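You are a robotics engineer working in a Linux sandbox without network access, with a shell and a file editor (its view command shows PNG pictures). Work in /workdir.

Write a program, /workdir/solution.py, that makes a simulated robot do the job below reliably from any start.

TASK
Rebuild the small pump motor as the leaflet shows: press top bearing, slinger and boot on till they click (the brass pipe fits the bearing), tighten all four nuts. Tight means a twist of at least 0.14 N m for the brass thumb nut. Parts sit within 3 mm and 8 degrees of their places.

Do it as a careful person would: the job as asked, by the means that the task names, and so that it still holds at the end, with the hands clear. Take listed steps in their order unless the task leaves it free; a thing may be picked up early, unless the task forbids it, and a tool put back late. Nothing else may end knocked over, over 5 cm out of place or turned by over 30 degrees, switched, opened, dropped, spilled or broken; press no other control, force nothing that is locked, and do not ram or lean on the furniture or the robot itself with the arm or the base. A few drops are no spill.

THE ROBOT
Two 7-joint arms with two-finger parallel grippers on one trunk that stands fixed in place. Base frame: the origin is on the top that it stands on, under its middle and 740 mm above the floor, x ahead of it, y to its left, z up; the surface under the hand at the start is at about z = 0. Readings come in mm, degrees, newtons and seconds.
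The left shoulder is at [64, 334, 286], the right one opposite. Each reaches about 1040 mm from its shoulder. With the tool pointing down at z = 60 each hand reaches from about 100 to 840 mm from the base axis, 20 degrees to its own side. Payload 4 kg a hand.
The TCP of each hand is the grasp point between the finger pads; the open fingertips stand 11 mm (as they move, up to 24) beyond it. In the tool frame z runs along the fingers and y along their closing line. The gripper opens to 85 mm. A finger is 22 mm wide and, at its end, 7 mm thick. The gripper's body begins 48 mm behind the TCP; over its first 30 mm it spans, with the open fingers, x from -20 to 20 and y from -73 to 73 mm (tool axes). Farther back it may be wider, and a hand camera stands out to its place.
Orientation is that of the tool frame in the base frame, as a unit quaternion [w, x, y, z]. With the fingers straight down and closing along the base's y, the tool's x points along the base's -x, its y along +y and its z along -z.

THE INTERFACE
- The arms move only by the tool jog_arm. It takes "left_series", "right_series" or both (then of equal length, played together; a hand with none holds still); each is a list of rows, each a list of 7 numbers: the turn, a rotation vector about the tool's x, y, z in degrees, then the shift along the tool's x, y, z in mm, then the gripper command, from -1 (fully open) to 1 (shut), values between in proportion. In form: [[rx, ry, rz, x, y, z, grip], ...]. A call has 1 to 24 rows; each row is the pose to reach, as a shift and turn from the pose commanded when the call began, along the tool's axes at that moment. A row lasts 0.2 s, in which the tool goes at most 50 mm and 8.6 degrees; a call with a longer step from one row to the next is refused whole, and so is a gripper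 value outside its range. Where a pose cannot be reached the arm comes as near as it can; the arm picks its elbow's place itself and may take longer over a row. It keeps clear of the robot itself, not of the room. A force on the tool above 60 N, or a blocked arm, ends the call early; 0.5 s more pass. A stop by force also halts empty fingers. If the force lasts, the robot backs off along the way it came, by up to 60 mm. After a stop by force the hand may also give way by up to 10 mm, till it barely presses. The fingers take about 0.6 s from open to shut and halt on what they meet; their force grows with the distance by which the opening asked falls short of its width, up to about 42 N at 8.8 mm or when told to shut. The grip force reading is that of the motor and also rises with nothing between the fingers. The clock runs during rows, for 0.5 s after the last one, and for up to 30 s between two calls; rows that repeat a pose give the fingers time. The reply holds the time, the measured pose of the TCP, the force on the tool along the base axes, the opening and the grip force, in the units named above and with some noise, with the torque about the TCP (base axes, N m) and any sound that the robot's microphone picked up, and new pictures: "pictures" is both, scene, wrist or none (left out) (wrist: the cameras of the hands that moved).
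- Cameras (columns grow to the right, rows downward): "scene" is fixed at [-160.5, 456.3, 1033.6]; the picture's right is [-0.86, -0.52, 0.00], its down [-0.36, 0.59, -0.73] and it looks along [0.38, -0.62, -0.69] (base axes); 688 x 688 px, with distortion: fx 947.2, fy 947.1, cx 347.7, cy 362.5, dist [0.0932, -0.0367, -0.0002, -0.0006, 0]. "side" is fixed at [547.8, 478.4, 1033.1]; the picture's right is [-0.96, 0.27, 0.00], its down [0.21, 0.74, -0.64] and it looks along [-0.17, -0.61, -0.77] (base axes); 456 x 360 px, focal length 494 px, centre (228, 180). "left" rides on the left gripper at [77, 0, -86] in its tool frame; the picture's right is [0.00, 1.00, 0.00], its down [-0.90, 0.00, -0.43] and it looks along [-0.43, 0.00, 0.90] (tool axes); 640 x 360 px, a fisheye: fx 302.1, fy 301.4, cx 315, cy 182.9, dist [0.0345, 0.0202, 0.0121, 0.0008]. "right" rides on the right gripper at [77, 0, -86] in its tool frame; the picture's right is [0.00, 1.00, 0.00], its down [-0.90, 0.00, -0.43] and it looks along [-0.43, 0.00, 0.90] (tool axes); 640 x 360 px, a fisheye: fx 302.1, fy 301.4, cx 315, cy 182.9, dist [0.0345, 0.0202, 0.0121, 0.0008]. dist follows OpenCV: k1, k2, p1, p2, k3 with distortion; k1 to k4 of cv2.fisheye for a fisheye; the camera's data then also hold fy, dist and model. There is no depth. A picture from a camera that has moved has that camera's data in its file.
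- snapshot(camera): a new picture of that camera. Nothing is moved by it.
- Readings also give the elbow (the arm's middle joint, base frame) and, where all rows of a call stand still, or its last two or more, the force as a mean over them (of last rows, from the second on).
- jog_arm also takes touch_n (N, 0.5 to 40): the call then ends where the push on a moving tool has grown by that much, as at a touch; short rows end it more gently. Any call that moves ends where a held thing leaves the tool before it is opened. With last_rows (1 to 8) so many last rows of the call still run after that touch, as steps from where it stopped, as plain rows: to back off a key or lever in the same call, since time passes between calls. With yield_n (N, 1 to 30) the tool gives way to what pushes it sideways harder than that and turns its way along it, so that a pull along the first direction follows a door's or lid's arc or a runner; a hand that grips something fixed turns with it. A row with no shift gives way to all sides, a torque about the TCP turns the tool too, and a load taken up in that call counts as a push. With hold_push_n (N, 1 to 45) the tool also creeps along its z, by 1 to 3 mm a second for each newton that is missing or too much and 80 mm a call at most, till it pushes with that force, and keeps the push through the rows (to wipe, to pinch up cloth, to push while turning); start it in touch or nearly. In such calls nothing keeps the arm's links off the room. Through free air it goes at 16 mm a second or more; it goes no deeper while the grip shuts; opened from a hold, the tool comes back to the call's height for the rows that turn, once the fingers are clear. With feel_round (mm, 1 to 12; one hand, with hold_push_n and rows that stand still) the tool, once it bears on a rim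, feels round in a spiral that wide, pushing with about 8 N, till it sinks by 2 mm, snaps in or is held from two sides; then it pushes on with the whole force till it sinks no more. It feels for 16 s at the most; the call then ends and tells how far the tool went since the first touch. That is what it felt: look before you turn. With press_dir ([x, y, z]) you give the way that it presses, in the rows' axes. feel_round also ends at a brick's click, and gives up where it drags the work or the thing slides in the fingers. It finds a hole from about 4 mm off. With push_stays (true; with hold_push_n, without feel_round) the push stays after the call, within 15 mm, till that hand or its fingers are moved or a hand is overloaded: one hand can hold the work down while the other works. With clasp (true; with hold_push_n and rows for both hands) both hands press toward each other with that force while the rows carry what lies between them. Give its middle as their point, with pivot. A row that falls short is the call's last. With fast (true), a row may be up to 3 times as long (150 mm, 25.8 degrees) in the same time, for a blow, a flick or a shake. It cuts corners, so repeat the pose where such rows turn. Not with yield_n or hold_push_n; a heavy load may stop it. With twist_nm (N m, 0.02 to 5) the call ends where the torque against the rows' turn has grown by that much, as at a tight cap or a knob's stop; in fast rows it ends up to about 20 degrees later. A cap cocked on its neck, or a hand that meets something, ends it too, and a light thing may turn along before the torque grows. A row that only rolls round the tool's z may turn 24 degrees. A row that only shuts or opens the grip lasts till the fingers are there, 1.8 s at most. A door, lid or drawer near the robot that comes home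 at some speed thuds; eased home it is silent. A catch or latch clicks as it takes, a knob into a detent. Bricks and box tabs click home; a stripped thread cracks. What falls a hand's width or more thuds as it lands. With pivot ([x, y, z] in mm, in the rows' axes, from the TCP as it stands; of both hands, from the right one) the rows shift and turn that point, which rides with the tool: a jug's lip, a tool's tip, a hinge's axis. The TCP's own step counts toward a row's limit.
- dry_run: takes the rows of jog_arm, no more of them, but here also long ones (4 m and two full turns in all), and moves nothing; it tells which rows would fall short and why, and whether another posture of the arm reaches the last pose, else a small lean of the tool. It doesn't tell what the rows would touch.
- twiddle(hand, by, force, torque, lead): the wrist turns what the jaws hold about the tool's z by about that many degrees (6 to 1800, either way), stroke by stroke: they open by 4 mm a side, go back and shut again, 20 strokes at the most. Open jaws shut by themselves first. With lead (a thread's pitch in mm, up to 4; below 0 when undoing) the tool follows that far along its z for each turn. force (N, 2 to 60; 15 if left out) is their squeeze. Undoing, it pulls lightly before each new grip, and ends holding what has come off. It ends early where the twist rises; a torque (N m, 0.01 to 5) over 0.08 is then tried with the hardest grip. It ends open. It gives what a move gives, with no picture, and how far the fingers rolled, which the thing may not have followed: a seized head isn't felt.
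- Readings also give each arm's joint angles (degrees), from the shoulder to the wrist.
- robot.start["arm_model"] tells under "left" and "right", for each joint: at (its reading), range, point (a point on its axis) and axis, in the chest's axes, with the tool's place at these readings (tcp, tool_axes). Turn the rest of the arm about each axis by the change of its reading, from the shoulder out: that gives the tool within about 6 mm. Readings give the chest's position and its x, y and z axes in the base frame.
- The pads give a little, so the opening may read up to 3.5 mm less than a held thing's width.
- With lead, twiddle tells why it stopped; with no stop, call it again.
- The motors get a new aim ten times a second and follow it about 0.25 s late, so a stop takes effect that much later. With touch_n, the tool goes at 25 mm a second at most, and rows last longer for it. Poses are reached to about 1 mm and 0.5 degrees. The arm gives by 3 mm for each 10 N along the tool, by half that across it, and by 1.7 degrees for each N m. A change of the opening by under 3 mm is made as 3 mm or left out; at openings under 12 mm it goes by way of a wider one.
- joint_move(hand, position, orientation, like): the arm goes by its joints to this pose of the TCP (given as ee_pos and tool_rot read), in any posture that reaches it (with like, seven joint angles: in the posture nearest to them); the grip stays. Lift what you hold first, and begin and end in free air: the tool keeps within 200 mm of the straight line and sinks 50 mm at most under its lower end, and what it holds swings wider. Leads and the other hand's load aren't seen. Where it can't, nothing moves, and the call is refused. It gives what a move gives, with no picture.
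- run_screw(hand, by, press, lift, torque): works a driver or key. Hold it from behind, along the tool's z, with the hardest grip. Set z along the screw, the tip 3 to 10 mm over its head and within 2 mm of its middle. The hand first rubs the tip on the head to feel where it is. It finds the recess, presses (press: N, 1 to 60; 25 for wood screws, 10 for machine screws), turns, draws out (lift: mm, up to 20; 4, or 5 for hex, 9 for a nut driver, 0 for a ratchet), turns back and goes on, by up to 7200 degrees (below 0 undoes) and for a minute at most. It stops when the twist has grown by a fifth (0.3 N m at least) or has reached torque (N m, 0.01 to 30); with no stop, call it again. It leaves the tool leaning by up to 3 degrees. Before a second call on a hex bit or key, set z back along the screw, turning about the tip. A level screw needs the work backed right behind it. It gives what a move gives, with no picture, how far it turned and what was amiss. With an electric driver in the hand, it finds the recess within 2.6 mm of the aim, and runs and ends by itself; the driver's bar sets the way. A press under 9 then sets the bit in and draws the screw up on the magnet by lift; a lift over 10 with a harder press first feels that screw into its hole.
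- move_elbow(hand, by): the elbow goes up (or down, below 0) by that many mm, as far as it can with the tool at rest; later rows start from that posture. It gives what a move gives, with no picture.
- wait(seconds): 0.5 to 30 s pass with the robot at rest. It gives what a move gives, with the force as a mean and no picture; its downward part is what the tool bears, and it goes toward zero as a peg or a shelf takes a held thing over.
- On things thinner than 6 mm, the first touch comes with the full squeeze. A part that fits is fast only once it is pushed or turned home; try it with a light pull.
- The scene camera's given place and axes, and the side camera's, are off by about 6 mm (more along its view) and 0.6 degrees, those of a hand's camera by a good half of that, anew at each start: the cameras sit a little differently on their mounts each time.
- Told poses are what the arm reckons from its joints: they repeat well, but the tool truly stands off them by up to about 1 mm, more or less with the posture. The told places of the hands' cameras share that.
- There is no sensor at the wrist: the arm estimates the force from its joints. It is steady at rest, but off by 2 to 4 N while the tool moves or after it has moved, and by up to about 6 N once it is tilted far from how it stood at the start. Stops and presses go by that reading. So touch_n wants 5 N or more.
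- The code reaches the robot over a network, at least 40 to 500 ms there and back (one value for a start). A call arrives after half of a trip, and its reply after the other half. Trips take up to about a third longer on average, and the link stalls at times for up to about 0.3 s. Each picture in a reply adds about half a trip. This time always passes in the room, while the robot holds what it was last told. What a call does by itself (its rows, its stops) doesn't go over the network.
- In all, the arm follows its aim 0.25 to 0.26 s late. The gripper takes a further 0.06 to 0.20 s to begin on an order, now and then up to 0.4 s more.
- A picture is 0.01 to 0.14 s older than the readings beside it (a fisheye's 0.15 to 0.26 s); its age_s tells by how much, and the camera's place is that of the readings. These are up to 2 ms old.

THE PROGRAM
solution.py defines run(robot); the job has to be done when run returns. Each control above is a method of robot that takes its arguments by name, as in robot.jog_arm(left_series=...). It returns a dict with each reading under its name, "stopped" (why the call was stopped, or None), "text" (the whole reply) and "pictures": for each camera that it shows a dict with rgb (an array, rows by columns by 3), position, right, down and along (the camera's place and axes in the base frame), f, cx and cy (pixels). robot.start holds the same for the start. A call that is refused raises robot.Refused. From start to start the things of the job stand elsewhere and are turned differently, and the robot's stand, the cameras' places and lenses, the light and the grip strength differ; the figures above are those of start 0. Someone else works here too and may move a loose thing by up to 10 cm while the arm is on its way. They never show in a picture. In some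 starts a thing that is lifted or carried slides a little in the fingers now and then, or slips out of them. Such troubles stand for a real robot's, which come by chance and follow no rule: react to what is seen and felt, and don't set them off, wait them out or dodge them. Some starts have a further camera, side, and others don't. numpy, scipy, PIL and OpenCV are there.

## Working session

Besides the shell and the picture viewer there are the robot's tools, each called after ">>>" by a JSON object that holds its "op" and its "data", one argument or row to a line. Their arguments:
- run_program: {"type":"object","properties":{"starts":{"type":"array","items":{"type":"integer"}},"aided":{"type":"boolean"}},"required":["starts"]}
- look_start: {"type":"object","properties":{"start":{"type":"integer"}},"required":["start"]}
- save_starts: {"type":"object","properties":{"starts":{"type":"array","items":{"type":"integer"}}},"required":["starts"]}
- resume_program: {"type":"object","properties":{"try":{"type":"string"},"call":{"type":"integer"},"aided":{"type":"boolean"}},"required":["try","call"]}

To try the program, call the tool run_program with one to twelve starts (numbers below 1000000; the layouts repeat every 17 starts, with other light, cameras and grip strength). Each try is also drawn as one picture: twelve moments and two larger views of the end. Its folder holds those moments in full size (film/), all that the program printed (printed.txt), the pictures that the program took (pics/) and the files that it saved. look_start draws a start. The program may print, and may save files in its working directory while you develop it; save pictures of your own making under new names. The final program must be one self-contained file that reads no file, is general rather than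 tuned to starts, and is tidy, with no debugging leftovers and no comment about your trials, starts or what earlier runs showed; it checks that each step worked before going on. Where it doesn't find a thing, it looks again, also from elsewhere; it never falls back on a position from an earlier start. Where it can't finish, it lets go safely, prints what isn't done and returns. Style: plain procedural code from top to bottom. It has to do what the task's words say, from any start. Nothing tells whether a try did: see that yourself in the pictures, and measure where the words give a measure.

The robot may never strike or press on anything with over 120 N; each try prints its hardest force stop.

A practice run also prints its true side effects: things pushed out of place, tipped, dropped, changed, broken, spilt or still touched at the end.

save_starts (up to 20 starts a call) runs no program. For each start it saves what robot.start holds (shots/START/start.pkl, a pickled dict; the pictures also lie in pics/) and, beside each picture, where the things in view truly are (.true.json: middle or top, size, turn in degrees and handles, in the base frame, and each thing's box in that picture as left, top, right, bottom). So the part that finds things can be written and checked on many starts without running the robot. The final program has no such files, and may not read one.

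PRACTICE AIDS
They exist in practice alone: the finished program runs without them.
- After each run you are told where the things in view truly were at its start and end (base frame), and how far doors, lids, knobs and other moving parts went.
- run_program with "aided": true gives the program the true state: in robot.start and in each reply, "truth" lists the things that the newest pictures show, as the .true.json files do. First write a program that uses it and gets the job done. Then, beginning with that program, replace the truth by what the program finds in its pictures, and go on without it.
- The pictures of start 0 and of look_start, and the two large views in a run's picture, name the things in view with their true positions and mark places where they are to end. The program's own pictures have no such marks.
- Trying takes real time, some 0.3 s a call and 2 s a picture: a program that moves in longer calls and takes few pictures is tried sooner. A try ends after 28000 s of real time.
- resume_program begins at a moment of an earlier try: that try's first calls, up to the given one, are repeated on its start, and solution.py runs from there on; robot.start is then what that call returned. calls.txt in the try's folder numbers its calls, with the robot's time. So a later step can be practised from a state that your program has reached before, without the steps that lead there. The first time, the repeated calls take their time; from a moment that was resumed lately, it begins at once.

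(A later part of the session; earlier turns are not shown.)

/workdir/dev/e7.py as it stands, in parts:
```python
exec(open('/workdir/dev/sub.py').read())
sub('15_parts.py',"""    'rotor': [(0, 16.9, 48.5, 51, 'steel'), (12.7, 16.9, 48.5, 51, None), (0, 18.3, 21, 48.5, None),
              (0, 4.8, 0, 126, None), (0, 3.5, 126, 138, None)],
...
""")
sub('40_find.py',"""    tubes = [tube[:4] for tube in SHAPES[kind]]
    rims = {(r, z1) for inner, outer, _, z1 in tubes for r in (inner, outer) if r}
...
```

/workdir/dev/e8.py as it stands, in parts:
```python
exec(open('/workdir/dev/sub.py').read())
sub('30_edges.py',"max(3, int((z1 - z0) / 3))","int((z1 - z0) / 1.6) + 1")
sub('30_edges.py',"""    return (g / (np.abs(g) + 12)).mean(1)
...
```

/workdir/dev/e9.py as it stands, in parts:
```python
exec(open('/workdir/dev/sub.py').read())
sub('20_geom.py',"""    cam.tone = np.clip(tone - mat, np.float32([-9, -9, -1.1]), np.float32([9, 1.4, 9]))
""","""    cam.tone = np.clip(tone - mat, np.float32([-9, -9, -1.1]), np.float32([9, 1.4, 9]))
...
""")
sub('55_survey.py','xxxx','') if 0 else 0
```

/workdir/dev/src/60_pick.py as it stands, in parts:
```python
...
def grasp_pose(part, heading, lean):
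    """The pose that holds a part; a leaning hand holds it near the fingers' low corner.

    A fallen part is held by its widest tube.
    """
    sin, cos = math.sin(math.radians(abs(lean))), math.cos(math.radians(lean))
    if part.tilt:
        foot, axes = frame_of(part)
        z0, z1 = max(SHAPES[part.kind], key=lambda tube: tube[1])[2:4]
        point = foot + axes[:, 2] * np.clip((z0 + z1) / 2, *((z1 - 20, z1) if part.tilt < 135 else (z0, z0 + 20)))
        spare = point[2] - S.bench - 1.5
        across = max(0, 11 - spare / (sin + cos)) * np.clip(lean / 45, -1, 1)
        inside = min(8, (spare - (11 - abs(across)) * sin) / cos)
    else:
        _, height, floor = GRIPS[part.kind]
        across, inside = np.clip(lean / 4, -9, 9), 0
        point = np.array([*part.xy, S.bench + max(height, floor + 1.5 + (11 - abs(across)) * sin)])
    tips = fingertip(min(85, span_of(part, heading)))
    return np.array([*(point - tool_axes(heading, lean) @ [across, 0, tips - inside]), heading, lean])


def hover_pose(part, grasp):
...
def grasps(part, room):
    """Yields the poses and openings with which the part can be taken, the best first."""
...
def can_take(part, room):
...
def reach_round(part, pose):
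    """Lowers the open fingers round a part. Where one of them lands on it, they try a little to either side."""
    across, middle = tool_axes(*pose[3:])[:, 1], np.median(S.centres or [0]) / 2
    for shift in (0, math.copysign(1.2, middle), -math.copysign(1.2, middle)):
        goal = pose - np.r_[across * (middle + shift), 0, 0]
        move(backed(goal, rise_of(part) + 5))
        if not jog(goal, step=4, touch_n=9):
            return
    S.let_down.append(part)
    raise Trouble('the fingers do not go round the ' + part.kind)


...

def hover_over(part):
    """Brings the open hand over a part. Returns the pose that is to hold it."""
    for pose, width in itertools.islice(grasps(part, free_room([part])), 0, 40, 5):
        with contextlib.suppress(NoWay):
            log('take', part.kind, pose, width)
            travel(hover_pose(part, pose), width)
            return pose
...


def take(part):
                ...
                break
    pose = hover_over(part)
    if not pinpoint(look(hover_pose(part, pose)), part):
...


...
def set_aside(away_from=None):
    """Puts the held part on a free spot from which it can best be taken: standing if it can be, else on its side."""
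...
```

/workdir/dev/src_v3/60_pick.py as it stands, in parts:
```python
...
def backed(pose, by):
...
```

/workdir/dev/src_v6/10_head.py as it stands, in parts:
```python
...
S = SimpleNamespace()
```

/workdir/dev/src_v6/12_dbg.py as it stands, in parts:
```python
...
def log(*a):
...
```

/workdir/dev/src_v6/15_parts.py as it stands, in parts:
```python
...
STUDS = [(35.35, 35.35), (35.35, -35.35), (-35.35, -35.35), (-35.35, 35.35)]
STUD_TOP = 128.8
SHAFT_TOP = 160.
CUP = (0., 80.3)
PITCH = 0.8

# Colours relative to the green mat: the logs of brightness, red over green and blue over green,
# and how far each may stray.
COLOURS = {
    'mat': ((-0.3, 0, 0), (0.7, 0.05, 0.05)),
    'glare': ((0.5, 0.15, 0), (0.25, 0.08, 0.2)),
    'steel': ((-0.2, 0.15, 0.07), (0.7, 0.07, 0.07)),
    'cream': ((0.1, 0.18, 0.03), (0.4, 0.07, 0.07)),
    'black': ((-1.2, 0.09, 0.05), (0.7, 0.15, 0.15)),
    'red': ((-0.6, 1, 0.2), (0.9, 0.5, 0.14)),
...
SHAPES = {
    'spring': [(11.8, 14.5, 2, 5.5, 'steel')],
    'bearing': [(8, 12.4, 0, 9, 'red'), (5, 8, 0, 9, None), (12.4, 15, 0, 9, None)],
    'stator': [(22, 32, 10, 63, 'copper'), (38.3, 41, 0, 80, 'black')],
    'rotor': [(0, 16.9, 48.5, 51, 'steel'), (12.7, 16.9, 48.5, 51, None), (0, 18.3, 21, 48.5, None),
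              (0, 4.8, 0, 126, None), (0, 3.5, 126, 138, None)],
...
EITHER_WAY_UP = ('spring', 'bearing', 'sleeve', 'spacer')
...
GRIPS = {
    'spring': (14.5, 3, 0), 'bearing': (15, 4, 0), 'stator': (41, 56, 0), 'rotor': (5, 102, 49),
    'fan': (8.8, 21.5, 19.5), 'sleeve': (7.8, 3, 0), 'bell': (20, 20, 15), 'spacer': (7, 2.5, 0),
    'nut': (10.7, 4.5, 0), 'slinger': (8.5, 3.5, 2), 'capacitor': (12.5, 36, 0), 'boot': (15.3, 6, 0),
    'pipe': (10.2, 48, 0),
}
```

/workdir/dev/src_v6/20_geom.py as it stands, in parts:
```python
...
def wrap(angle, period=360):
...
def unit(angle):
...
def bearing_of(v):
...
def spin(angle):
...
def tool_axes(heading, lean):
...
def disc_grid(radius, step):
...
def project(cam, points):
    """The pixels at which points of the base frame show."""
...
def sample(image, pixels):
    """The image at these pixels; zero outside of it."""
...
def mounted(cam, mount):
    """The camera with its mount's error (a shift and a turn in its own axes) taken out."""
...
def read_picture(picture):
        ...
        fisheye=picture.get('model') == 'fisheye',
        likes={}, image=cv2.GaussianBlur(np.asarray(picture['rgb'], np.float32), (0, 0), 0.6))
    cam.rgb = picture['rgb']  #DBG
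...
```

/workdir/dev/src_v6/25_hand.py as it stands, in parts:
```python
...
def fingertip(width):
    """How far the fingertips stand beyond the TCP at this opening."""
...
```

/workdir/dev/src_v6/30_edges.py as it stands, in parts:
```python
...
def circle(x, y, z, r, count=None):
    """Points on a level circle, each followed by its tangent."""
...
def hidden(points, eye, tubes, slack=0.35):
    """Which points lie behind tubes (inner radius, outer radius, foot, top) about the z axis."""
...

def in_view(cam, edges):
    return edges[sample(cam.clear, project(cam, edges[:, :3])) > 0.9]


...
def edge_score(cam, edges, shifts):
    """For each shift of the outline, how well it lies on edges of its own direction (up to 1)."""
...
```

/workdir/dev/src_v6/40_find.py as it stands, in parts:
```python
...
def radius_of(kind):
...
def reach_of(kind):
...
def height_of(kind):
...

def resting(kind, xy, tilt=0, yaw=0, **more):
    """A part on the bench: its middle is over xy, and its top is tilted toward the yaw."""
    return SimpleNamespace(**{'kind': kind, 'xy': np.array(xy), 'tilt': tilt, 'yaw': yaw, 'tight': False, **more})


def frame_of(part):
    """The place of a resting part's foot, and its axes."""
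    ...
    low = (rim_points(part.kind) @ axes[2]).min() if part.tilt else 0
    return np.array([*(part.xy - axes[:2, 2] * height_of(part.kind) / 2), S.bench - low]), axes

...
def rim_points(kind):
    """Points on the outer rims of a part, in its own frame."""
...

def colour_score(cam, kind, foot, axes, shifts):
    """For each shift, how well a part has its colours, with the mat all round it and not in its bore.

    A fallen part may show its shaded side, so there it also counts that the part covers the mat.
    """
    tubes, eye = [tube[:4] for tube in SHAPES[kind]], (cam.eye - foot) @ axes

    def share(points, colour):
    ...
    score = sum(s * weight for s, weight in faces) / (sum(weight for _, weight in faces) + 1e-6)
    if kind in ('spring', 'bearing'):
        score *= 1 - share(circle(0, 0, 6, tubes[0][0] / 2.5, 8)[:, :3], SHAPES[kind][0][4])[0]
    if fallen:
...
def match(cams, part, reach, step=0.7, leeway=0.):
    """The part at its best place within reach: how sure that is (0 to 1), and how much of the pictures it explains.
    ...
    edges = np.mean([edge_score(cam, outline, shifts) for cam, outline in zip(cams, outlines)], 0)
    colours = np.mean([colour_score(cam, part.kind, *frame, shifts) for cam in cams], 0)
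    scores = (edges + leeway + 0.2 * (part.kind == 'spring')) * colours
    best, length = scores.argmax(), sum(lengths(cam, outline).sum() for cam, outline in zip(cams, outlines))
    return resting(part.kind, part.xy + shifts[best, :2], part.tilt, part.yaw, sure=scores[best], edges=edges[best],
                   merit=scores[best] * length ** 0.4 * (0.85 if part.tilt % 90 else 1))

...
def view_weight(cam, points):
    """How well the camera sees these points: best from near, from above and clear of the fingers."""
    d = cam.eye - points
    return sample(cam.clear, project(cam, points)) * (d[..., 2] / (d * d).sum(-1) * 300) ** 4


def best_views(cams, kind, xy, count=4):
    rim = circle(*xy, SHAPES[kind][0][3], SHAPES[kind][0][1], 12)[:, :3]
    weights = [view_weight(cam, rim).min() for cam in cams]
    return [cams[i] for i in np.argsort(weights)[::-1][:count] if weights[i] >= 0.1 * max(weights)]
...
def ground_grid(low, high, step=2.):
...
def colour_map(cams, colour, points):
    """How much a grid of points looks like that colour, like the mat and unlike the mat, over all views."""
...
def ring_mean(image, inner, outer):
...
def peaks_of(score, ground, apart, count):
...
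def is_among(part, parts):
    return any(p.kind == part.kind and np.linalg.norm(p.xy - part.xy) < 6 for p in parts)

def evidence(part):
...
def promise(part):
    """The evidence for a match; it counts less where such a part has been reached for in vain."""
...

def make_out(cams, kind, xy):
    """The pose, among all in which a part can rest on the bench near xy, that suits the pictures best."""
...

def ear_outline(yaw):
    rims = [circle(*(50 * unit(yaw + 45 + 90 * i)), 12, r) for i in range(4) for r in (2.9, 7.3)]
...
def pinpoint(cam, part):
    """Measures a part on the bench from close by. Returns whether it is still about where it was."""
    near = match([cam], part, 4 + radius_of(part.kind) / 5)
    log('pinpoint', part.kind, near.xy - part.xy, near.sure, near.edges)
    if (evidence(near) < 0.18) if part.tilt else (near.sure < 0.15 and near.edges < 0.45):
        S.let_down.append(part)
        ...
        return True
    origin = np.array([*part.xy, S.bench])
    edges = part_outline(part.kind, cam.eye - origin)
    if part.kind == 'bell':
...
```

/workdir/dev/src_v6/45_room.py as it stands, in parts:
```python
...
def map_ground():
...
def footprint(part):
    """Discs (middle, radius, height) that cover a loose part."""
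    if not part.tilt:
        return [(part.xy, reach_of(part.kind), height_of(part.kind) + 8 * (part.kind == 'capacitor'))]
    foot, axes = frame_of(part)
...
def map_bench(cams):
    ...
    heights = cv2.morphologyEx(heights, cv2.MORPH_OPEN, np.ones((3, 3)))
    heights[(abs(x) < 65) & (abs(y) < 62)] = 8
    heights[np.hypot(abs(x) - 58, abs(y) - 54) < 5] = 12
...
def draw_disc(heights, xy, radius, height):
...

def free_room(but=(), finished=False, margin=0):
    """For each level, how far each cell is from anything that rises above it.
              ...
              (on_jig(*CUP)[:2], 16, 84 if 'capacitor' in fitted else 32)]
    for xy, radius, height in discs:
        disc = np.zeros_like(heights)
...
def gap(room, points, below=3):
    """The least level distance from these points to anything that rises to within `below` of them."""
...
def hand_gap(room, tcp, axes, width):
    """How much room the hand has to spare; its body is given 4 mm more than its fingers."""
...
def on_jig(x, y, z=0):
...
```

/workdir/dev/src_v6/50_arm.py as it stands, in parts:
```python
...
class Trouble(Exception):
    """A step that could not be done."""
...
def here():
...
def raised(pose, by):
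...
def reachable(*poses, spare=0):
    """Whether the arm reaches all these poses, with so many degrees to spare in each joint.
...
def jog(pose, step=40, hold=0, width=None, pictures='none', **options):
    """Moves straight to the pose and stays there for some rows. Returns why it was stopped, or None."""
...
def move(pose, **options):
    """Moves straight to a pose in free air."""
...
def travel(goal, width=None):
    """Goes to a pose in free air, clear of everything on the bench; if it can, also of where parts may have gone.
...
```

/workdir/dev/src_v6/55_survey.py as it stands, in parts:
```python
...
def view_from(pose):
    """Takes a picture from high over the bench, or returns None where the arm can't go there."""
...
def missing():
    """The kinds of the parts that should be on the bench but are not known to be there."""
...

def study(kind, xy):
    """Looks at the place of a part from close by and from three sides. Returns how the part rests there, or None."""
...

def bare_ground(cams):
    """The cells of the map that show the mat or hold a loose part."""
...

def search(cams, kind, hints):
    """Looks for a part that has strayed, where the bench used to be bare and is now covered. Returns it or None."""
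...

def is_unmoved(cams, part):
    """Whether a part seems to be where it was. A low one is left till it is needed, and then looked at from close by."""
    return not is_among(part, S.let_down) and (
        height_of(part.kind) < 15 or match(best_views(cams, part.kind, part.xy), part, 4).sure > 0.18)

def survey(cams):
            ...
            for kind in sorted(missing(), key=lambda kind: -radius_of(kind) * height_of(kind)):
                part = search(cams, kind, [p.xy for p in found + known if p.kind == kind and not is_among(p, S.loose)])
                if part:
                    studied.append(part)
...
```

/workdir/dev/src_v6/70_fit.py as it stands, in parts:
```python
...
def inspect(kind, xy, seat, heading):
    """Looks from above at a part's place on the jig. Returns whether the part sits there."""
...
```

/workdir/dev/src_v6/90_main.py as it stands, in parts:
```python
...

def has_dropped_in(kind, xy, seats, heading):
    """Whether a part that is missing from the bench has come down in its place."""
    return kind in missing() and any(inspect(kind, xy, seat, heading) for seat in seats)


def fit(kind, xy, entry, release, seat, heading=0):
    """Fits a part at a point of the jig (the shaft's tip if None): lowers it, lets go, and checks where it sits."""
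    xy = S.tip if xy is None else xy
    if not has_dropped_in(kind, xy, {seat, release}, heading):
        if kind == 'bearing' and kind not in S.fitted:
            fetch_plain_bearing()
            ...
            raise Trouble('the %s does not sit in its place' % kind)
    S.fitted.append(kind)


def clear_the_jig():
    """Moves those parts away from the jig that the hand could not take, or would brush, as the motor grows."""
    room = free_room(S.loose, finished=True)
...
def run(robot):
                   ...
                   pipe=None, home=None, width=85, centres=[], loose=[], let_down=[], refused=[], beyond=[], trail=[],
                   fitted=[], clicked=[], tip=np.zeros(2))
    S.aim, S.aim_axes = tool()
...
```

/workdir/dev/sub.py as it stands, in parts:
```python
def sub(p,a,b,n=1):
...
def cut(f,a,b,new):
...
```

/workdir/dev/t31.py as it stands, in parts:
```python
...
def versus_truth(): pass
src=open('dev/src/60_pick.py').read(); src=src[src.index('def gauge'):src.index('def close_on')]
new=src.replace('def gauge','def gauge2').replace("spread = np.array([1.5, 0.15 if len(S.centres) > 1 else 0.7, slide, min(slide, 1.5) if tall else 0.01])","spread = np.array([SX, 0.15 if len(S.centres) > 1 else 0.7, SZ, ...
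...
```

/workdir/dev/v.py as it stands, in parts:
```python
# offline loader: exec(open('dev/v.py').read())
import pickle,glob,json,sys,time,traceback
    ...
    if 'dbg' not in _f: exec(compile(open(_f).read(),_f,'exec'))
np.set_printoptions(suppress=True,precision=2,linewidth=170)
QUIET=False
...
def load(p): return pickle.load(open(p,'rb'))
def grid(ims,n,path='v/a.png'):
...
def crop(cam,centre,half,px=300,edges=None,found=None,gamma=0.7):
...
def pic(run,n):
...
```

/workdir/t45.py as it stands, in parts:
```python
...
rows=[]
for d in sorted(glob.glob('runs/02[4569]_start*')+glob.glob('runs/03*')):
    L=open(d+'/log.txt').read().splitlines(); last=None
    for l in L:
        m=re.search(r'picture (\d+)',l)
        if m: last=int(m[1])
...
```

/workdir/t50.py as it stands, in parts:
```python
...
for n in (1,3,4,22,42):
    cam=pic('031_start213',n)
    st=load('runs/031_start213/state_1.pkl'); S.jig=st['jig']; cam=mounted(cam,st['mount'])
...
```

View /workdir/v/a.png

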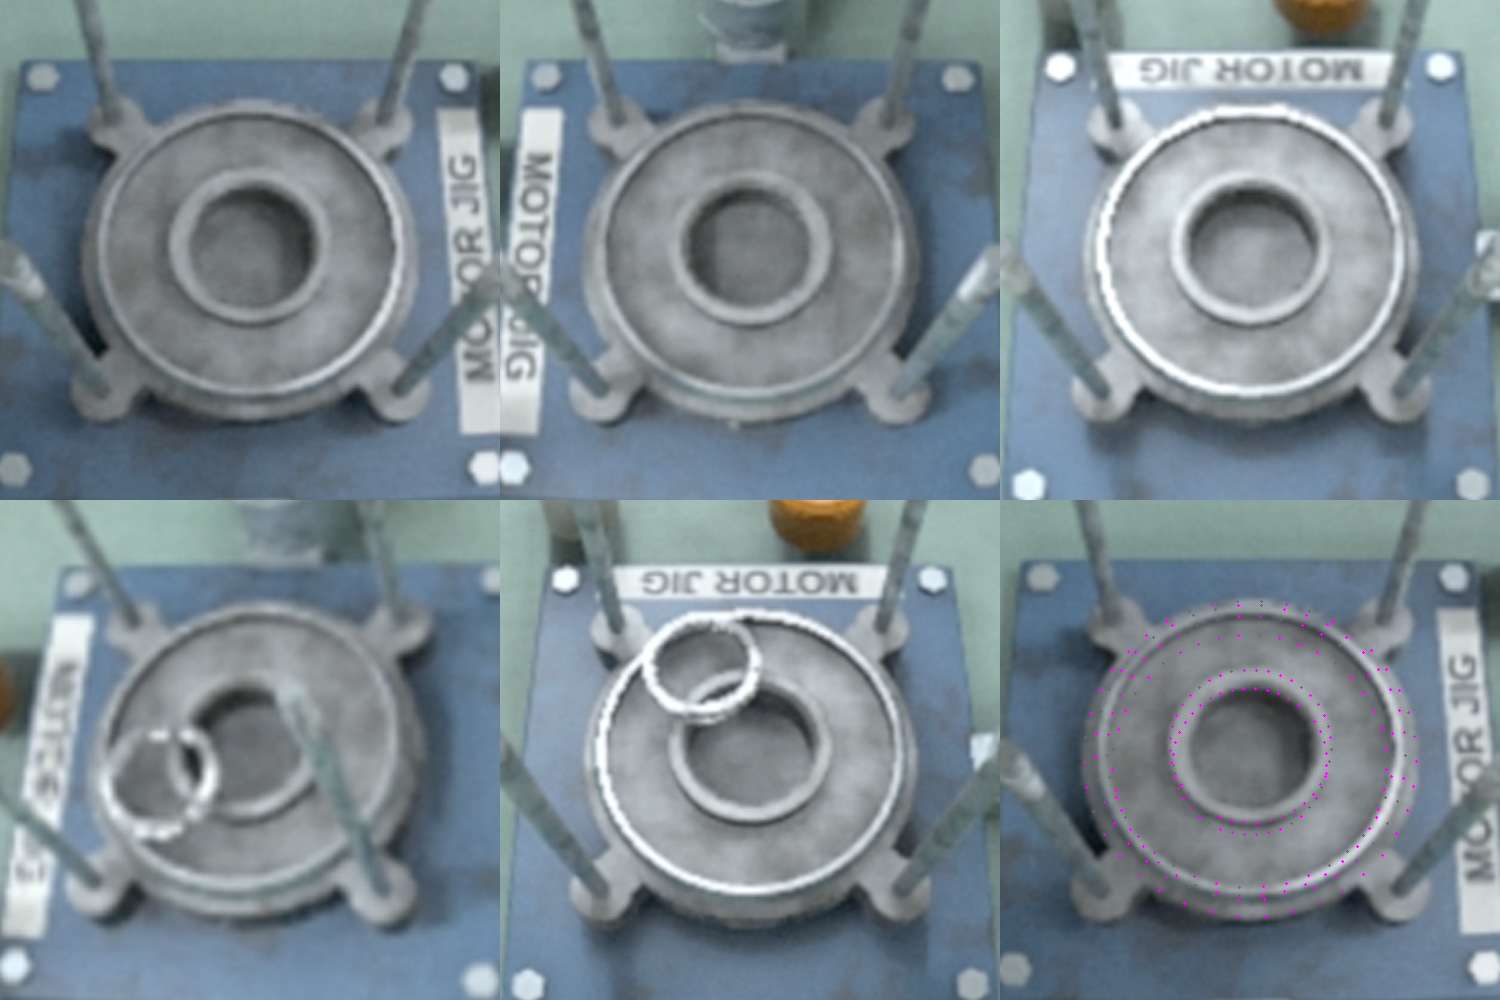

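```bash
cd /workdir; cat > e.py <<'E'
exec(open('dev/sub.py').read())
sub('15_parts.py','''PITCH = 0.8
''','''PITCH = 0.8
PLATE = 8

# What stands on the jig's plate, as upright tubes (place, inner radius, outer radius, foot, top),
# and what some parts add to that beyond their plain shapes.
JIG_TUBES = [((0, 0), 0, 15.3, 8, 16), ((0, 0), 15.3, 19.6, 8, 27), ((0, 0), 19.6, 41.3, 8, 22), ((0, 0), 35.5, 38, 22, 27),
             (CUP, 0, 16, 0, 32), *[(stud, 0, r, 8, top) for stud in STUDS for r, top in ((7.3, 22), (2.5, STUD_TOP))]]
ADDED_TUBES = {'stator': [((0, 0), 19.6, 38.3, 30, 72)], 'fan': [((0, 0), 14, 30, 86.5, 95.5)],
               'bell': [(stud, 0, 7.3, 102, 110) for stud in STUDS]}
''')
sub('20_geom.py','likes={}, image','screens=[], likes={}, image')
sub('30_edges.py','''def in_view(cam, edges):
    return edges[sample(cam.clear, project(cam, edges[:, :3])) > 0.9]
''','''def visibility(cam, points):
    """Whether points are in the picture, clear of the fingers and of the tubes that are given as the camera's screens."""
    seen = sample(cam.clear, project(cam, points))
    for origin, tubes in cam.screens:
        seen *= ~hidden(points.reshape(-1, 3) - origin, cam.eye - origin, tubes).reshape(seen.shape)
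    return seen


def in_view(cam, edges):
    return edges[visibility(cam, edges[:, :3]) > 0.9]
''')
sub('40_find.py','''def resting(kind, xy, tilt=0, yaw=0, **more):
    """A part on the bench: its middle is over xy, and its top is tilted toward the yaw."""
    return SimpleNamespace(**{'kind': kind, 'xy': np.array(xy), 'tilt': tilt, 'yaw': yaw, 'tight': False, **more})
''','''def resting(kind, xy, tilt=0, yaw=0, floor=0, **more):
    """A part at rest: its middle is over xy, its top is tilted toward the yaw, and its floor is so high over the bench."""
    return SimpleNamespace(kind=kind, xy=np.array(xy), tilt=tilt, yaw=yaw, floor=floor, tight=False, **more)
''')
sub('40_find.py','S.bench - low]), axes','S.bench + part.floor - low]), axes')
sub('40_find.py','''def colour_score(cam, kind, foot, axes, shifts):
    """For each shift, how well a part has its colours, with the mat all round it and not in its bore.

    A fallen part may show its shaded side, so there it also counts that the part covers the mat.
    """
    tubes, eye''','''def colour_score(cam, part, shifts):
    """For each shift, how well a part has its colours, with the mat all round it and not in its bore.

    A fallen part may show its shaded side, so there it also counts that the part covers the mat.
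    On the jig, any other colour will do round the part.
    """
    kind, (foot, axes) = part.kind, frame_of(part)
    tubes, eye''')
sub('40_find.py','''    if kind in ('spring', 'bearing'):
        score *= 1''','''    if part.floor:
        return score * (1 - 0.7 * share(halo, SHAPES[kind][0][4])[0])
    if kind in ('spring', 'bearing'):
        score *= 1''')
sub('40_find.py','colour_score(cam, part.kind, *frame, shifts)','colour_score(cam, part, shifts)')
sub('40_find.py','''    return resting(part.kind, part.xy + shifts[best, :2], part.tilt, part.yaw, sure=scores[best], edges=edges[best],
                   merit=scores[best] * length ** 0.4 * (0.85 if part.tilt % 90 else 1))''','''    return resting(part.kind, part.xy + shifts[best, :2], part.tilt, part.yaw, part.floor, sure=scores[best],
                   edges=edges[best], merit=scores[best] * length ** 0.4 * (0.85 if part.tilt % 90 else 1))''')
sub('40_find.py','''    return sample(cam.clear, project(cam, points)) * (d[''','''    return visibility(cam, points) * (d[''')
sub('40_find.py','''def best_views(cams, kind, xy, count=4):
    rim = circle(*xy, SHAPES[kind][0][3], SHAPES[kind][0][1], 12)[:, :3]
    weights = [view_weight(cam, rim).min() for cam in cams]''','''def best_views(cams, kind, xy, count=4, floor=0):
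    rim = circle(*xy, floor + SHAPES[kind][0][3], SHAPES[kind][0][1], 12)[:, :3]
    weights = [(np.mean if floor else np.min)(view_weight(cam, rim)) for cam in cams]''')
sub('40_find.py','np.linalg.norm(p.xy - part.xy) < 6 for p in parts)','np.linalg.norm(p.xy - part.xy) < 6 and abs(p.floor - part.floor) < 12\n               for p in parts)')
cut('40_find.py','def make_out(','def ear_outline','''def make_out(cams, kind, xy, floor=0):
    """The pose, among all in which a part can rest near xy, that suits the pictures best. On the jig its floor is fitted too."""
    size = math.hypot(radius_of(kind), height_of(kind) / 2)
    step, options = (12 if size < 25 else 8 if size < 50 else 5), []
    for tilt in range(0, 1 if kind == 'spring' and not floor else 91 if kind in EITHER_WAY_UP else 181, 30):
        rough = [match(cams, resting(kind, xy, tilt, yaw, floor), size, size / 16, size / 300)
                 for yaw in range(0, 360 if tilt % 180 else 1, step)]
        peaks = [p for i, p in enumerate(rough) if p.merit >= max(rough[i - 1].merit, rough[(i + 1) % len(rough)].merit)]
        for part in sorted(peaks, key=lambda p: -p.merit)[:5 if tilt == 90 else 2]:
            best = match(cams, part, 1 + size / 12, 0.5)
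            for by in (step / 2, step / 2, step / 4, step / 8):
                changes = [(0, by, 0)] * (tilt % 180 > 0) + [(1.2 * by, 0, 0)] * (tilt % 180 > 0 and (tilt != 90 or size > 50))
                changes += [(0, 0, 5 * by / step)] * (floor > 0)
                poses = [np.add((best.tilt, best.yaw, best.floor), np.multiply(c, way)) for c in changes for way in (1, -1)]
                best = max([match(cams, resting(kind, best.xy, *pose), 2, 0.5) for pose in poses] + [best], key=lambda p: p.merit)
            options.append(best)
    S.options = sorted(options, key=lambda p: -p.merit)  #DBG
    return max(options, key=lambda p: p.merit)


''')
sub('40_find.py','''    near = match([cam], part, 4''','''    near = match(screened([cam]) if part.floor else [cam], part, 4''')
sub('40_find.py','if (evidence(near) < 0.18) if part.tilt else','if (evidence(near) < 0.18) if part.tilt or part.floor else')
sub('40_find.py','origin = np.array([*part.xy, S.bench])\n    edges = part_outline','origin = frame_of(part)[0]\n    edges = part_outline')
sub('45_room.py',"reach_of(part.kind), height_of(part.kind) + 8 *","reach_of(part.kind), part.floor + height_of(part.kind) + 8 *")
sub('45_room.py','''    heights[(abs(x) < 65) & (abs(y) < 62)] = 8''','''    heights[(abs(x) < 65) & (abs(y) < 62)] = PLATE''')
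cut('45_room.py','def free_room(','    for xy, radius, height in discs:','''def motor_tubes():
    """What stands on the jig now, as upright tubes (place, inner radius, outer radius, foot, top)."""
    fixed = JIG_TUBES + [tube for kind in S.fitted for tube in ADDED_TUBES.get(kind, [])]
    return ([(on_jig(*xy)[:2], *sizes) for xy, *sizes in fixed]
            + [(p.xy, *np.add(tube[:4], [0, 0, p.floor, p.floor])) for p in S.seated for tube in SHAPES[p.kind]])


def screened(cams):
    """These views, with the jig and the motor hiding what lies behind them."""
    screens = {}
    for xy, *tube in motor_tubes():
        if tube[1] > 7.5 and tube[3] - tube[2] > 3:
            screens.setdefault((*xy, S.bench), []).append(tube)
    return [SimpleNamespace(**{**vars(cam), 'screens': list(screens.items())}) for cam in cams]


def motor_heights(ground):
    x, y = np.moveaxis((ground - S.jig) @ spin(S.jig_yaw), 2, 0)[:2]
    heights = np.float32((abs(x) < 65) & (abs(y) < 62)) * PLATE
    for xy, inner, outer, _, top in motor_tubes():
        r = np.linalg.norm(ground[..., :2] - xy, axis=2)
        heights[(r >= inner) & (r < outer + 0.5) & (heights < top)] = top
    return heights


def motor_envelope(fitted):
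    """Discs (middle, radius, height) that cover the motor with these parts fitted."""
    return [(S.jig[:2], 42, 132 if 'bell' in fitted else 103 if 'stator' in fitted else 31),
            (S.jig[:2], 15, (SHAFT_TOP + 32 * ('pipe' in S.fitted)) * ('rotor' in fitted)),
            (on_jig(*CUP)[:2], 16, 84 if 'capacitor' in fitted else 32),
            *[(on_jig(*stud)[:2], 11 if 'bell' in fitted else 3, 138 if 'nut' in fitted else 131) for stud in STUDS]]


def free_room(but=(), finished=False, margin=0, floor=0):
    """For each level, how far each cell is from anything that rises above it.

    Some loose parts may be left out, the rest given a margin, and the motor taken as finished.
    For work on a floor of the jig, the motor is taken closely, and what hardly rises over that floor is left out.
    """
    heights = S.heights.copy()
    discs = [(xy, radius + margin, height) for p in S.loose if not any(p is other for other in but)
             for xy, radius, height in footprint(p)]
    if floor:
        heights = np.maximum(heights, motor_heights(map_ground()))
        heights[heights < floor + 6] = 0
    else:
        discs += motor_envelope(SHAPES if finished else S.fitted)
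''')
# survey
cut('55_survey.py','def study(','def bare_ground','''def study(kind, xy, floor=0):
    """Looks at the place of a part from close by and from three sides. Returns how the part rests there, or None."""
    room, sights, cams, sides, size = free_room(), free_room(floor=floor), [], [], max(height_of(kind), 2 * radius_of(kind))
    for z in 50 + 0.8 * size + np.array([0, 40, 90, 150]):
        views = [(side, side + turn) for side in range(0, 360, 20) for turn in (90, -90)]
        for side, heading in sorted(views, key=lambda v: abs(wrap(v[1] - here()[3]))):
            pose = np.array([*(xy + 0.75 * (z + 86) * unit(side) - 40 * unit(heading)), floor + z, heading, 0])
            sight = np.linspace([*xy, floor + 10], pose[:3] + [*(77 * unit(heading)), 86], 40)
            sight = sight[(sight[:, 2] > floor + size) & (np.linalg.norm(sight[:, :2] - xy, axis=1) > size / 2 + 12)]
            if (len(cams) < 3 and all(abs(wrap(side - other)) > 70 for other in sides)
                    and gap(sights, sight, 0) > 3
                    and hand_gap(room, pose[:3], tool_axes(heading, 0), 85) > 15 and reachable(pose)):
                cams += filter(None, [view_from(pose)])
                sides.append(side)
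    part = cams and make_out(screened(cams) if floor else cams, kind, xy, floor)
    log('study', kind, xy, floor, len(cams), cams and [(o.xy.round(1).tolist(), round(o.tilt), round(o.yaw), round(o.floor), round(evidence(o), 2), round(o.merit, 2)) for o in S.options if o is part or frame_of(o)[1][:, 2] @ frame_of(part)[1][:, 2] < 0.8][:3])
    return part if cams and evidence(part) > (0.24 if len(cams) > 1 else 0.5) and not is_among(part, S.seated) else None


''')
cut('55_survey.py','def search(','def is_unmoved','''def main_colour(kind):
    return [tube[4] for tube in SHAPES[kind] if tube[4]][-1]


def guesses_on_bench(cams, kind, hints):
    """How a part that has strayed may rest at these places, and where the bench used to be bare and is now covered."""
    ground, radius = map_ground(), radius_of(kind)
    like, _, covered = colour_map(cams, main_colour(kind), ground + [0, 0, min(radius, height_of(kind), 12)])
    new = S.bare * covered ** 3 * (0.4 + like)
    for xy, reach, _ in itertools.chain(*map(footprint, S.loose)):
        draw_disc(new, xy, reach + 4, 0)
    spots = peaks_of(ring_mean(new, 0, max(radius, height_of(kind) / 4)), ground, radius + 5, 4)
    hints = hints + [xy for xy in spots if all(np.linalg.norm(xy - other) > radius for other in hints)]
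    S.dbg = ring_mean(new, 0, max(radius, height_of(kind) / 4)), spots  #DBG
    return [make_out(best_views(cams, kind, xy, 3), kind, xy) for xy in hints]


def guesses_on_jig(cams, kind):
    """How a part that has strayed may rest where the jig or the motor can bear it, and something has its colour."""
    ground, radius, cams, spots = ground_grid(S.jig[:2] - 110, S.jig[:2] + 110), radius_of(kind), screened(cams), []
    heights = motor_heights(ground)
    for floor in np.unique(heights)[1:]:
        borne = (ring_mean(np.float32(heights == floor), 0, radius) > 0.01) & (cv2.erode(heights, np.ones((5, 5))) <= floor)
        like = colour_map(cams, main_colour(kind), ground + [0, 0, floor + min(radius, height_of(kind) / 2)])[0]
        score = borne * (ring_mean(like, 0, radius) - ring_mean(like, radius + 2, radius + 8))
        places = peaks_of(score, ground, radius, 3)
        if kind == 'spring':
            places = [xy for xy in ground[5::10, 5::10, :2][borne[5::10, 5::10]]]
        spots += [match(best_views(cams, kind, xy, 3, floor), resting(kind, xy, floor=floor), radius, 1, 0.2) for xy in places]
    kept = []
    for spot in sorted(spots, key=lambda p: -p.sure):
        if len(kept) < 4 and not is_among(spot, kept + S.seated):
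            kept.append(spot)
    guesses = [make_out(best_views(cams, kind, p.xy, 3, p.floor), kind, p.xy, p.floor) for p in kept]
    return [p for p in guesses if not is_among(p, S.seated)]


def verify(guesses):
    """Studies the likeliest guesses at a part's pose from close by. Returns the part as it is best seen, or None."""
    guesses, seen = sorted(guesses, key=promise)[::-1], []
    log('search', [(g.kind[:3], g.xy.round().tolist(), round(g.tilt), round(g.floor), round(g.sure, 2), round(evidence(g), 2)) for g in guesses])
    for guess in guesses[:3]:
        if evidence(guess) > 0.18 and all(promise(part) < min(0.5, evidence(guess) + 0.1) for part in seen):
            seen += filter(None, [study(guess.kind, guess.xy, guess.floor)])
    return max(seen, key=promise, default=None)


''')
sub('55_survey.py','''        height_of(part.kind) < 15 or match''','''        height_of(part.kind) < 15 or part.floor or match''')
sub('55_survey.py','''                part = search(cams, kind, [p.xy for p in found + known if p.kind == kind and not is_among(p, S.loose)])
''','''                hints = [p.xy for p in found + known if p.kind == kind and not p.floor and not is_among(p, S.loose)]
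                part = verify(guesses_on_bench(cams, kind, hints))
                if heading and (not part or promise(part) < 0.35):
                    part = max(filter(None, [part, verify(guesses_on_jig(cams, kind))]), key=promise, default=None)
''')
sub('90_main.py','''    S.fitted.append(kind)


def clear''','''    S.fitted.append(kind)
    S.seated.append(resting(kind, on_jig(*xy)[:2], floor=seat))


def clear''')
sub('90_main.py','fitted=[], clicked','fitted=[], seated=[], clicked')
# grasps
sub('60_pick.py','spare = point[2] - S.bench - 1.5','spare = point[2] - S.bench - part.floor - 1.5')
sub('60_pick.py','''        _, height, floor = GRIPS[part.kind]''','''        _, height, under = GRIPS[part.kind]''')
sub('60_pick.py','S.bench + max(height, floor + 1.5 +','S.bench + part.floor + max(height, under + 1.5 +')
E
python3 e.py; grep -n "free_room(\[" dev/src/*.py
```

```text
dev/src/60_pick.py:178:    for pose, width in itertools.islice(grasps(part, free_room([part])), 0, 40, 5):
dev/src/60_pick.py:188:    if not can_take(part, free_room([part])):
dev/src/60_pick.py:190:            if other.kind != 'pipe' and can_take(part, free_room([part, other])) and can_take(other, free_room([other])):
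dev/src/70_fit.py:95:    room = free_room([rotor])
```

```bash
cd /workdir; cat > e.py <<'E'
exec(open('dev/sub.py').read())
cut('60_pick.py','def hover_over(','    pose = hover_over(part)','''def room_round(part, *others):
    return free_room([part, *others], floor=part.floor)


def hover_over(part):
    """Brings the open hand over a part. Returns the pose that is to hold it."""
    for pose, width in itertools.islice(grasps(part, room_round(part)), 0, 40, 5):
        with contextlib.suppress(NoWay):
            log('take', part.kind, pose, width)
            travel(hover_pose(part, pose), width)
            return pose
    raise Trouble('the hand has no room to take the ' + part.kind)


def strokes(part):
    """Yields the poses, openings and level shifts with which one finger can push a part into the open, the best first."""
    foot, axes = frame_of(part)
    rims, options = rim_points(part.kind) @ axes.T + foot, []
    for floor in {part.floor, PLATE if rims[:, 2].max() > PLATE + 5 else part.floor}:
        before, after = free_room(floor=floor), free_room([part], floor=floor)
        for heading, side in itertools.product(range(0, 360, 10), (1, -1)):
            way = side * tool_axes(heading, 0)[:, 1]
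            path = min(gap(after, rims + way * by, 0) for by in (15, 30, 45, 60, 75))
            clear = min(gap(after, np.array([[*(part.xy + 60 * way[:2]), z]]), 0) - z / 2 for z in (0, 60, 120))
            for lean, width, aside in itertools.product((0, -15, 15, -30, 30, -45), (85, 50, 0), (0, -6, 6)) if path >= 0 else ():
                behind = ((rims[:, :2] - part.xy) @ way[:2]).min() - 4 + (width / 2 if width else -7.5)
                tips = [*(part.xy + behind * way[:2]), S.bench + floor + 2 + 11 * math.sin(math.radians(abs(lean)))]
                turned = tool_axes(heading, lean)
                tcp = tips - turned @ [aside, 0, fingertip(width)] * [1, 1, 1]
                spare = hand_gap(before, tcp, turned, width)
                if spare > 0 and all(hand_gap(after, tcp + way * by, turned, width) > 0 for by in (20, 40, 64)):
                    cost = 20 / spare + abs(lean) / 6 + abs(aside) / 2 + floor - min(clear, 20) - min(path, 6)
                    options.append((cost, np.array([*tcp, heading, lean]), width, np.r_[way * 64, 0, 0]))
    for _, pose, width, shift in sorted(options, key=lambda o: o[0]):
        if reachable(pose, pose + shift, raised(pose, 60)):
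            yield pose, width, shift


def rake(part):
    """Pushes a part over the bench with one finger, away from what keeps the hand from taking it."""
    for pose, width, shift in itertools.islice(strokes(part), 0, 40, 5):
        with contextlib.suppress(NoWay):
            log('rake', part.kind, part.xy, pose, width, shift)
            travel(raised(pose, 60), width)
            break
    else:
        raise Trouble('the hand has no room to take the ' + part.kind)
    move(raised(pose, 60), hold=3)
    if jog(pose, step=4, touch_n=9):
        move(raised(here(), 2))
    jog(here() + shift, step=4, touch_n=12)
    move(here() - shift / 20)
    part.xy, part.floor = part.xy + (here() - pose)[:2], 0
    move(raised(here(), 60))
    seen = study(part.kind, part.xy)
    if not seen:
        S.let_down.append(part)
        raise Trouble('the %s did not stay where it was pushed' % part.kind)
    part.xy, part.tilt, part.yaw = seen.xy, seen.tilt, seen.yaw


def make_room(part):
    """Where the hand has no room to take a part, it sets a neighbour aside or pushes the part into the open."""
    for _ in range(3):
        if can_take(part, room_round(part)):
            return
        neighbours = (p for p in sorted(S.loose, key=lambda p: np.linalg.norm(p.xy - part.xy))[1:5] if p.kind != 'pipe')
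        other = next((p for p in neighbours if can_take(part, room_round(part, p)) and can_take(p, room_round(p))), None)
        if other:
            take(other)
            set_aside(away_from=part.xy)
        elif part.floor < PLATE + 6:
            rake(part)


def take(part):
    """Takes a part and lifts it a little, clear of the wall."""
    make_room(part)
''')
sub('60_pick.py','''        if not jog(goal, step=4, touch_n=9):
            return
''','''        if not jog(goal, step=4, touch_n=9):
            return
        if part.floor and here()[2] < goal[2] + 6:
            return move(backed(here(), 1))
''')
sub('60_pick.py','''Where one of them lands on it, they try a little to either side."""''','''Where one of them lands on it, they try a little to either side.

    On the jig they may come down on a low ledge beside it.
    """''')
cut('90_main.py','def has_dropped_in','def fit(','''def has_dropped_in(kind, xy, seats, heading):
    """Whether a part that has strayed has come down in its place."""
    rest = [p for p in S.loose if p.kind != kind or not p.floor or np.linalg.norm(p.xy - on_jig(*xy)[:2]) > 4]
    if (len(rest) < len(S.loose) or kind in missing()) and any(inspect(kind, xy, seat, heading) for seat in seats):
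        S.loose = rest
        return True
    return False


''')
E
python3 e.py; cat > t51.py <<'E'
exec(open('dev/v.py').read())
import re
QUIET=True; ims=[]
pos=[]
for d in sorted(glob.glob('runs/02[4569]_start*')+glob.glob('runs/03*')):
    t=open(d+'/log.txt').read()
    if '=== step 2' not in t: continue
    n=int(re.findall(r'picture (\d+)',t.split('=== step 2')[0])[-1]); pos.append((d[5:],n))
pos+=[('031_start213',23),('031_start213',24)]
for d,n in pos:
    cam=pic(d,n); s=disc_grid(1,0.5)
    sc=[edge_score(cam,circle(*on_jig(0,0,z),11.8),s).max() for z in (17,19,21,23,25)]
    ring=lambda r,z:np.mean(sample(cam.tone,project(cam,circle(*on_jig(0,0,z),r)[:,:3]))[:,0])
    print(d,n,np.round(sc,2),round(ring(13,23)-ring(8,16),2))
    ims.append(crop(cam,S.jig+[0,0,22],25,160))
grid(ims,10)
E
python3 t51.py
```

```text
024_start0 15 [0.51 0.5  0.46 0.45 0.43] 0.14
024_start1 18 [0.53 0.49 0.34 0.33 0.36] 0.17
024_start3 15 [0.42 0.47 0.47 0.44 0.41] 0.08
024_start4 15 [0.43 0.44 0.39 0.33 0.33] 0.05
024_start5 18 [0.45 0.42 0.4  0.34 0.37] 0.15
025_start10 23 [0.32 0.32 0.28 0.28 0.34] 0.11
025_start11 15 [0.46 0.45 0.39 0.36 0.38] 0.25
025_start12 18 [0.31 0.35 0.34 0.31 0.37] 0.21
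025_start13 21 [0.25 0.21 0.24 0.26 0.28] -0.02
025_start14 13 [0.43 0.42 0.42 0.43 0.42] 0.19
025_start15 16 [0.39 0.4  0.4  0.34 0.34] 0.0
025_start16 15 [0.49 0.49 0.46 0.39 0.4 ] 0.13
025_start17 15 [0.61 0.56 0.5  0.51 0.48] 0.19
025_start6 18 [0.48 0.46 0.48 0.45 0.37] 0.13
025_start7 15 [0.39 0.38 0.37 0.29 0.3 ] 0.1
025_start9 15 [0.34 0.35 0.33 0.31 0.31] 0.03
029_start204 15 [0.53 0.46 0.39 0.37 0.37] 0.1
029_start211 15 [0.43 0.42 0.33 0.32 0.33] 0.01
029_start215 15 [0.58 0.56 0.49 0.46 0.46] 0.29
030_start205 18 [0.49 0.44 0.4  0.43 0.41] 0.19
030_start206 15 [0.29 0.26 0.33 0.34 0.35] 0.05
030_start207 15 [0.25 0.24 0.3  0.41 0.44] -0.03
030_start234 17 [0.3  0.32 0.33 0.32 0.3 ] -0.1
031_start208 15 [0.57 0.56 0.51 0.48 0.48] 0.15
031_start209 18 [0.48 0.47 0.43 0.33 0.31] 0.2
031_start212 26 [0.49 0.48 0.45 0.35 0.36] 0.25
031_start213 42 [0.3  0.28 0.29 0.27 0.22] -0.18
031_start213 23 [0.16 0.16 0.12 0.12 0.18] -0.12
031_start213 24 [0.2  0.14 0.13 0.07 0.04] -0.13
```

View /workdir/v/a.png

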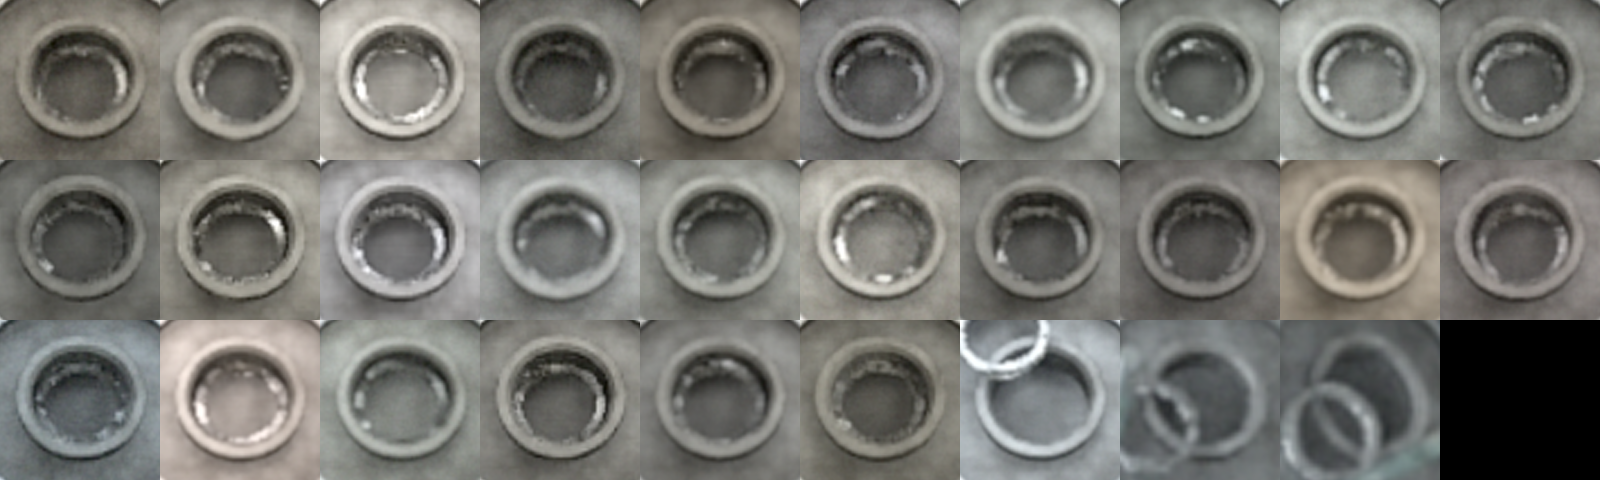

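```bash
cd /workdir; cat > t52.py <<'E'
exec(open('dev/v.py').read())
import re
QUIET=True; rows=[]
for d in sorted(glob.glob('runs/02[34569]_start*')+glob.glob('runs/03*')):
    t=open(d+'/log.txt').read()
    if '=== step 2' not in t: continue
    st=load(d+'/state_1.pkl'); n=int(re.findall(r'picture (\d+)',t.split('=== step 2')[0])[-1])
    cal=int(re.findall(r'picture (\d+)',t.split('calibration')[0])[-1])
    for k,lab in ((n,'213' not in d),(cal,0),(cal-1,0)):
        cam=mounted(pic(d[5:],k),st['mount']); S.jig=st['jig']; S.jig_yaw=st['jig_yaw']; rows.append((d[5:],k,lab,cam,S.jig.copy()))
def polar(cam,jig,z,rs,n=72):
    a0=bearing_of(jig[:2]-cam.eye[:2]); P=np.array([[[*(jig[:2]+r*unit(a0+a)),jig[2]+z] for a in np.arange(n)*360/n-180] for r in rs])
    return sample(cam.tone,project(cam,P))[...,0]
out={}
for d,k,lab,cam,jig in rows:
    for z in (19,21):
        p=polar(cam,jig,z,np.arange(6,17,0.5)); far=slice(12,61)
        rs=np.arange(6,17,0.5)
        ridge=np.max([np.minimum(p[i]-p[i-4:i].min(0),p[i]-p[i+1:i+5].min(0)) for i in range(10,17)],0)[far]
        ridge0=np.max([np.minimum(p[i]-p[i-4:i].min(0),p[i]-p[i+1:i+5].min(0)) for i in range(4,7)],0)[far]
        q=p[13:16].mean(0); hp=(q-cv2.GaussianBlur(np.tile(q,3)[None],(0,0),3)[0,72:144])[far]
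        for name,v in (('ridge mean',ridge.clip(0).mean()),('ridge med',np.median(ridge)),('ridge-0',np.median(ridge)-np.median(ridge0)),('hp',np.abs(hp).mean())):
            out.setdefault((name,z),[]).append((bool(lab),v,d,k))
for key,v in out.items():
    print(key,'pos',np.sort([x[1] for x in v if x[0]])[:5].round(3),'neg',np.sort([x[1] for x in v if not x[0]])[-5:].round(3),[round(x[1],3) for x in v if x[3]==42])
E
sed -i 's/np.set_printoptions(suppress=True,precision=2/np.set_printoptions(suppress=True,precision=3/' dev/v.py; python3 t52.py
```

```text
('ridge mean', 19) pos [0.225 0.234 0.245 0.251 0.263] neg [0.011 0.011 0.012 0.012 0.013] [np.float32(0.008)]
('ridge med', 19) pos [0.125 0.172 0.183 0.221 0.227] neg [-0.006 -0.004 -0.004 -0.003 -0.001] [np.float32(-0.015)]
('ridge-0', 19) pos [0.143 0.201 0.212 0.247 0.255] neg [0.032 0.037 0.037 0.038 0.038] [np.float32(0.017)]
('hp', 19) pos [0.073 0.079 0.079 0.085 0.09 ] neg [0.056 0.059 0.059 0.064 0.101] [np.float32(0.101)]
('ridge mean', 21) pos [0.238 0.243 0.247 0.269 0.282] neg [0.012 0.012 0.014 0.014 0.018] [np.float32(0.018)]
('ridge med', 21) pos [0.192 0.216 0.23  0.234 0.249] neg [-0.005 -0.004 -0.003 -0.001 -0.   ] [np.float32(-0.009)]
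('ridge-0', 21) pos [0.206 0.238 0.256 0.262 0.267] neg [0.036 0.036 0.037 0.037 0.041] [np.float32(0.021)]
('hp', 21) pos [0.074 0.08  0.089 0.093 0.094] neg [0.058 0.059 0.061 0.065 0.121] [np.float32(0.121)]
```

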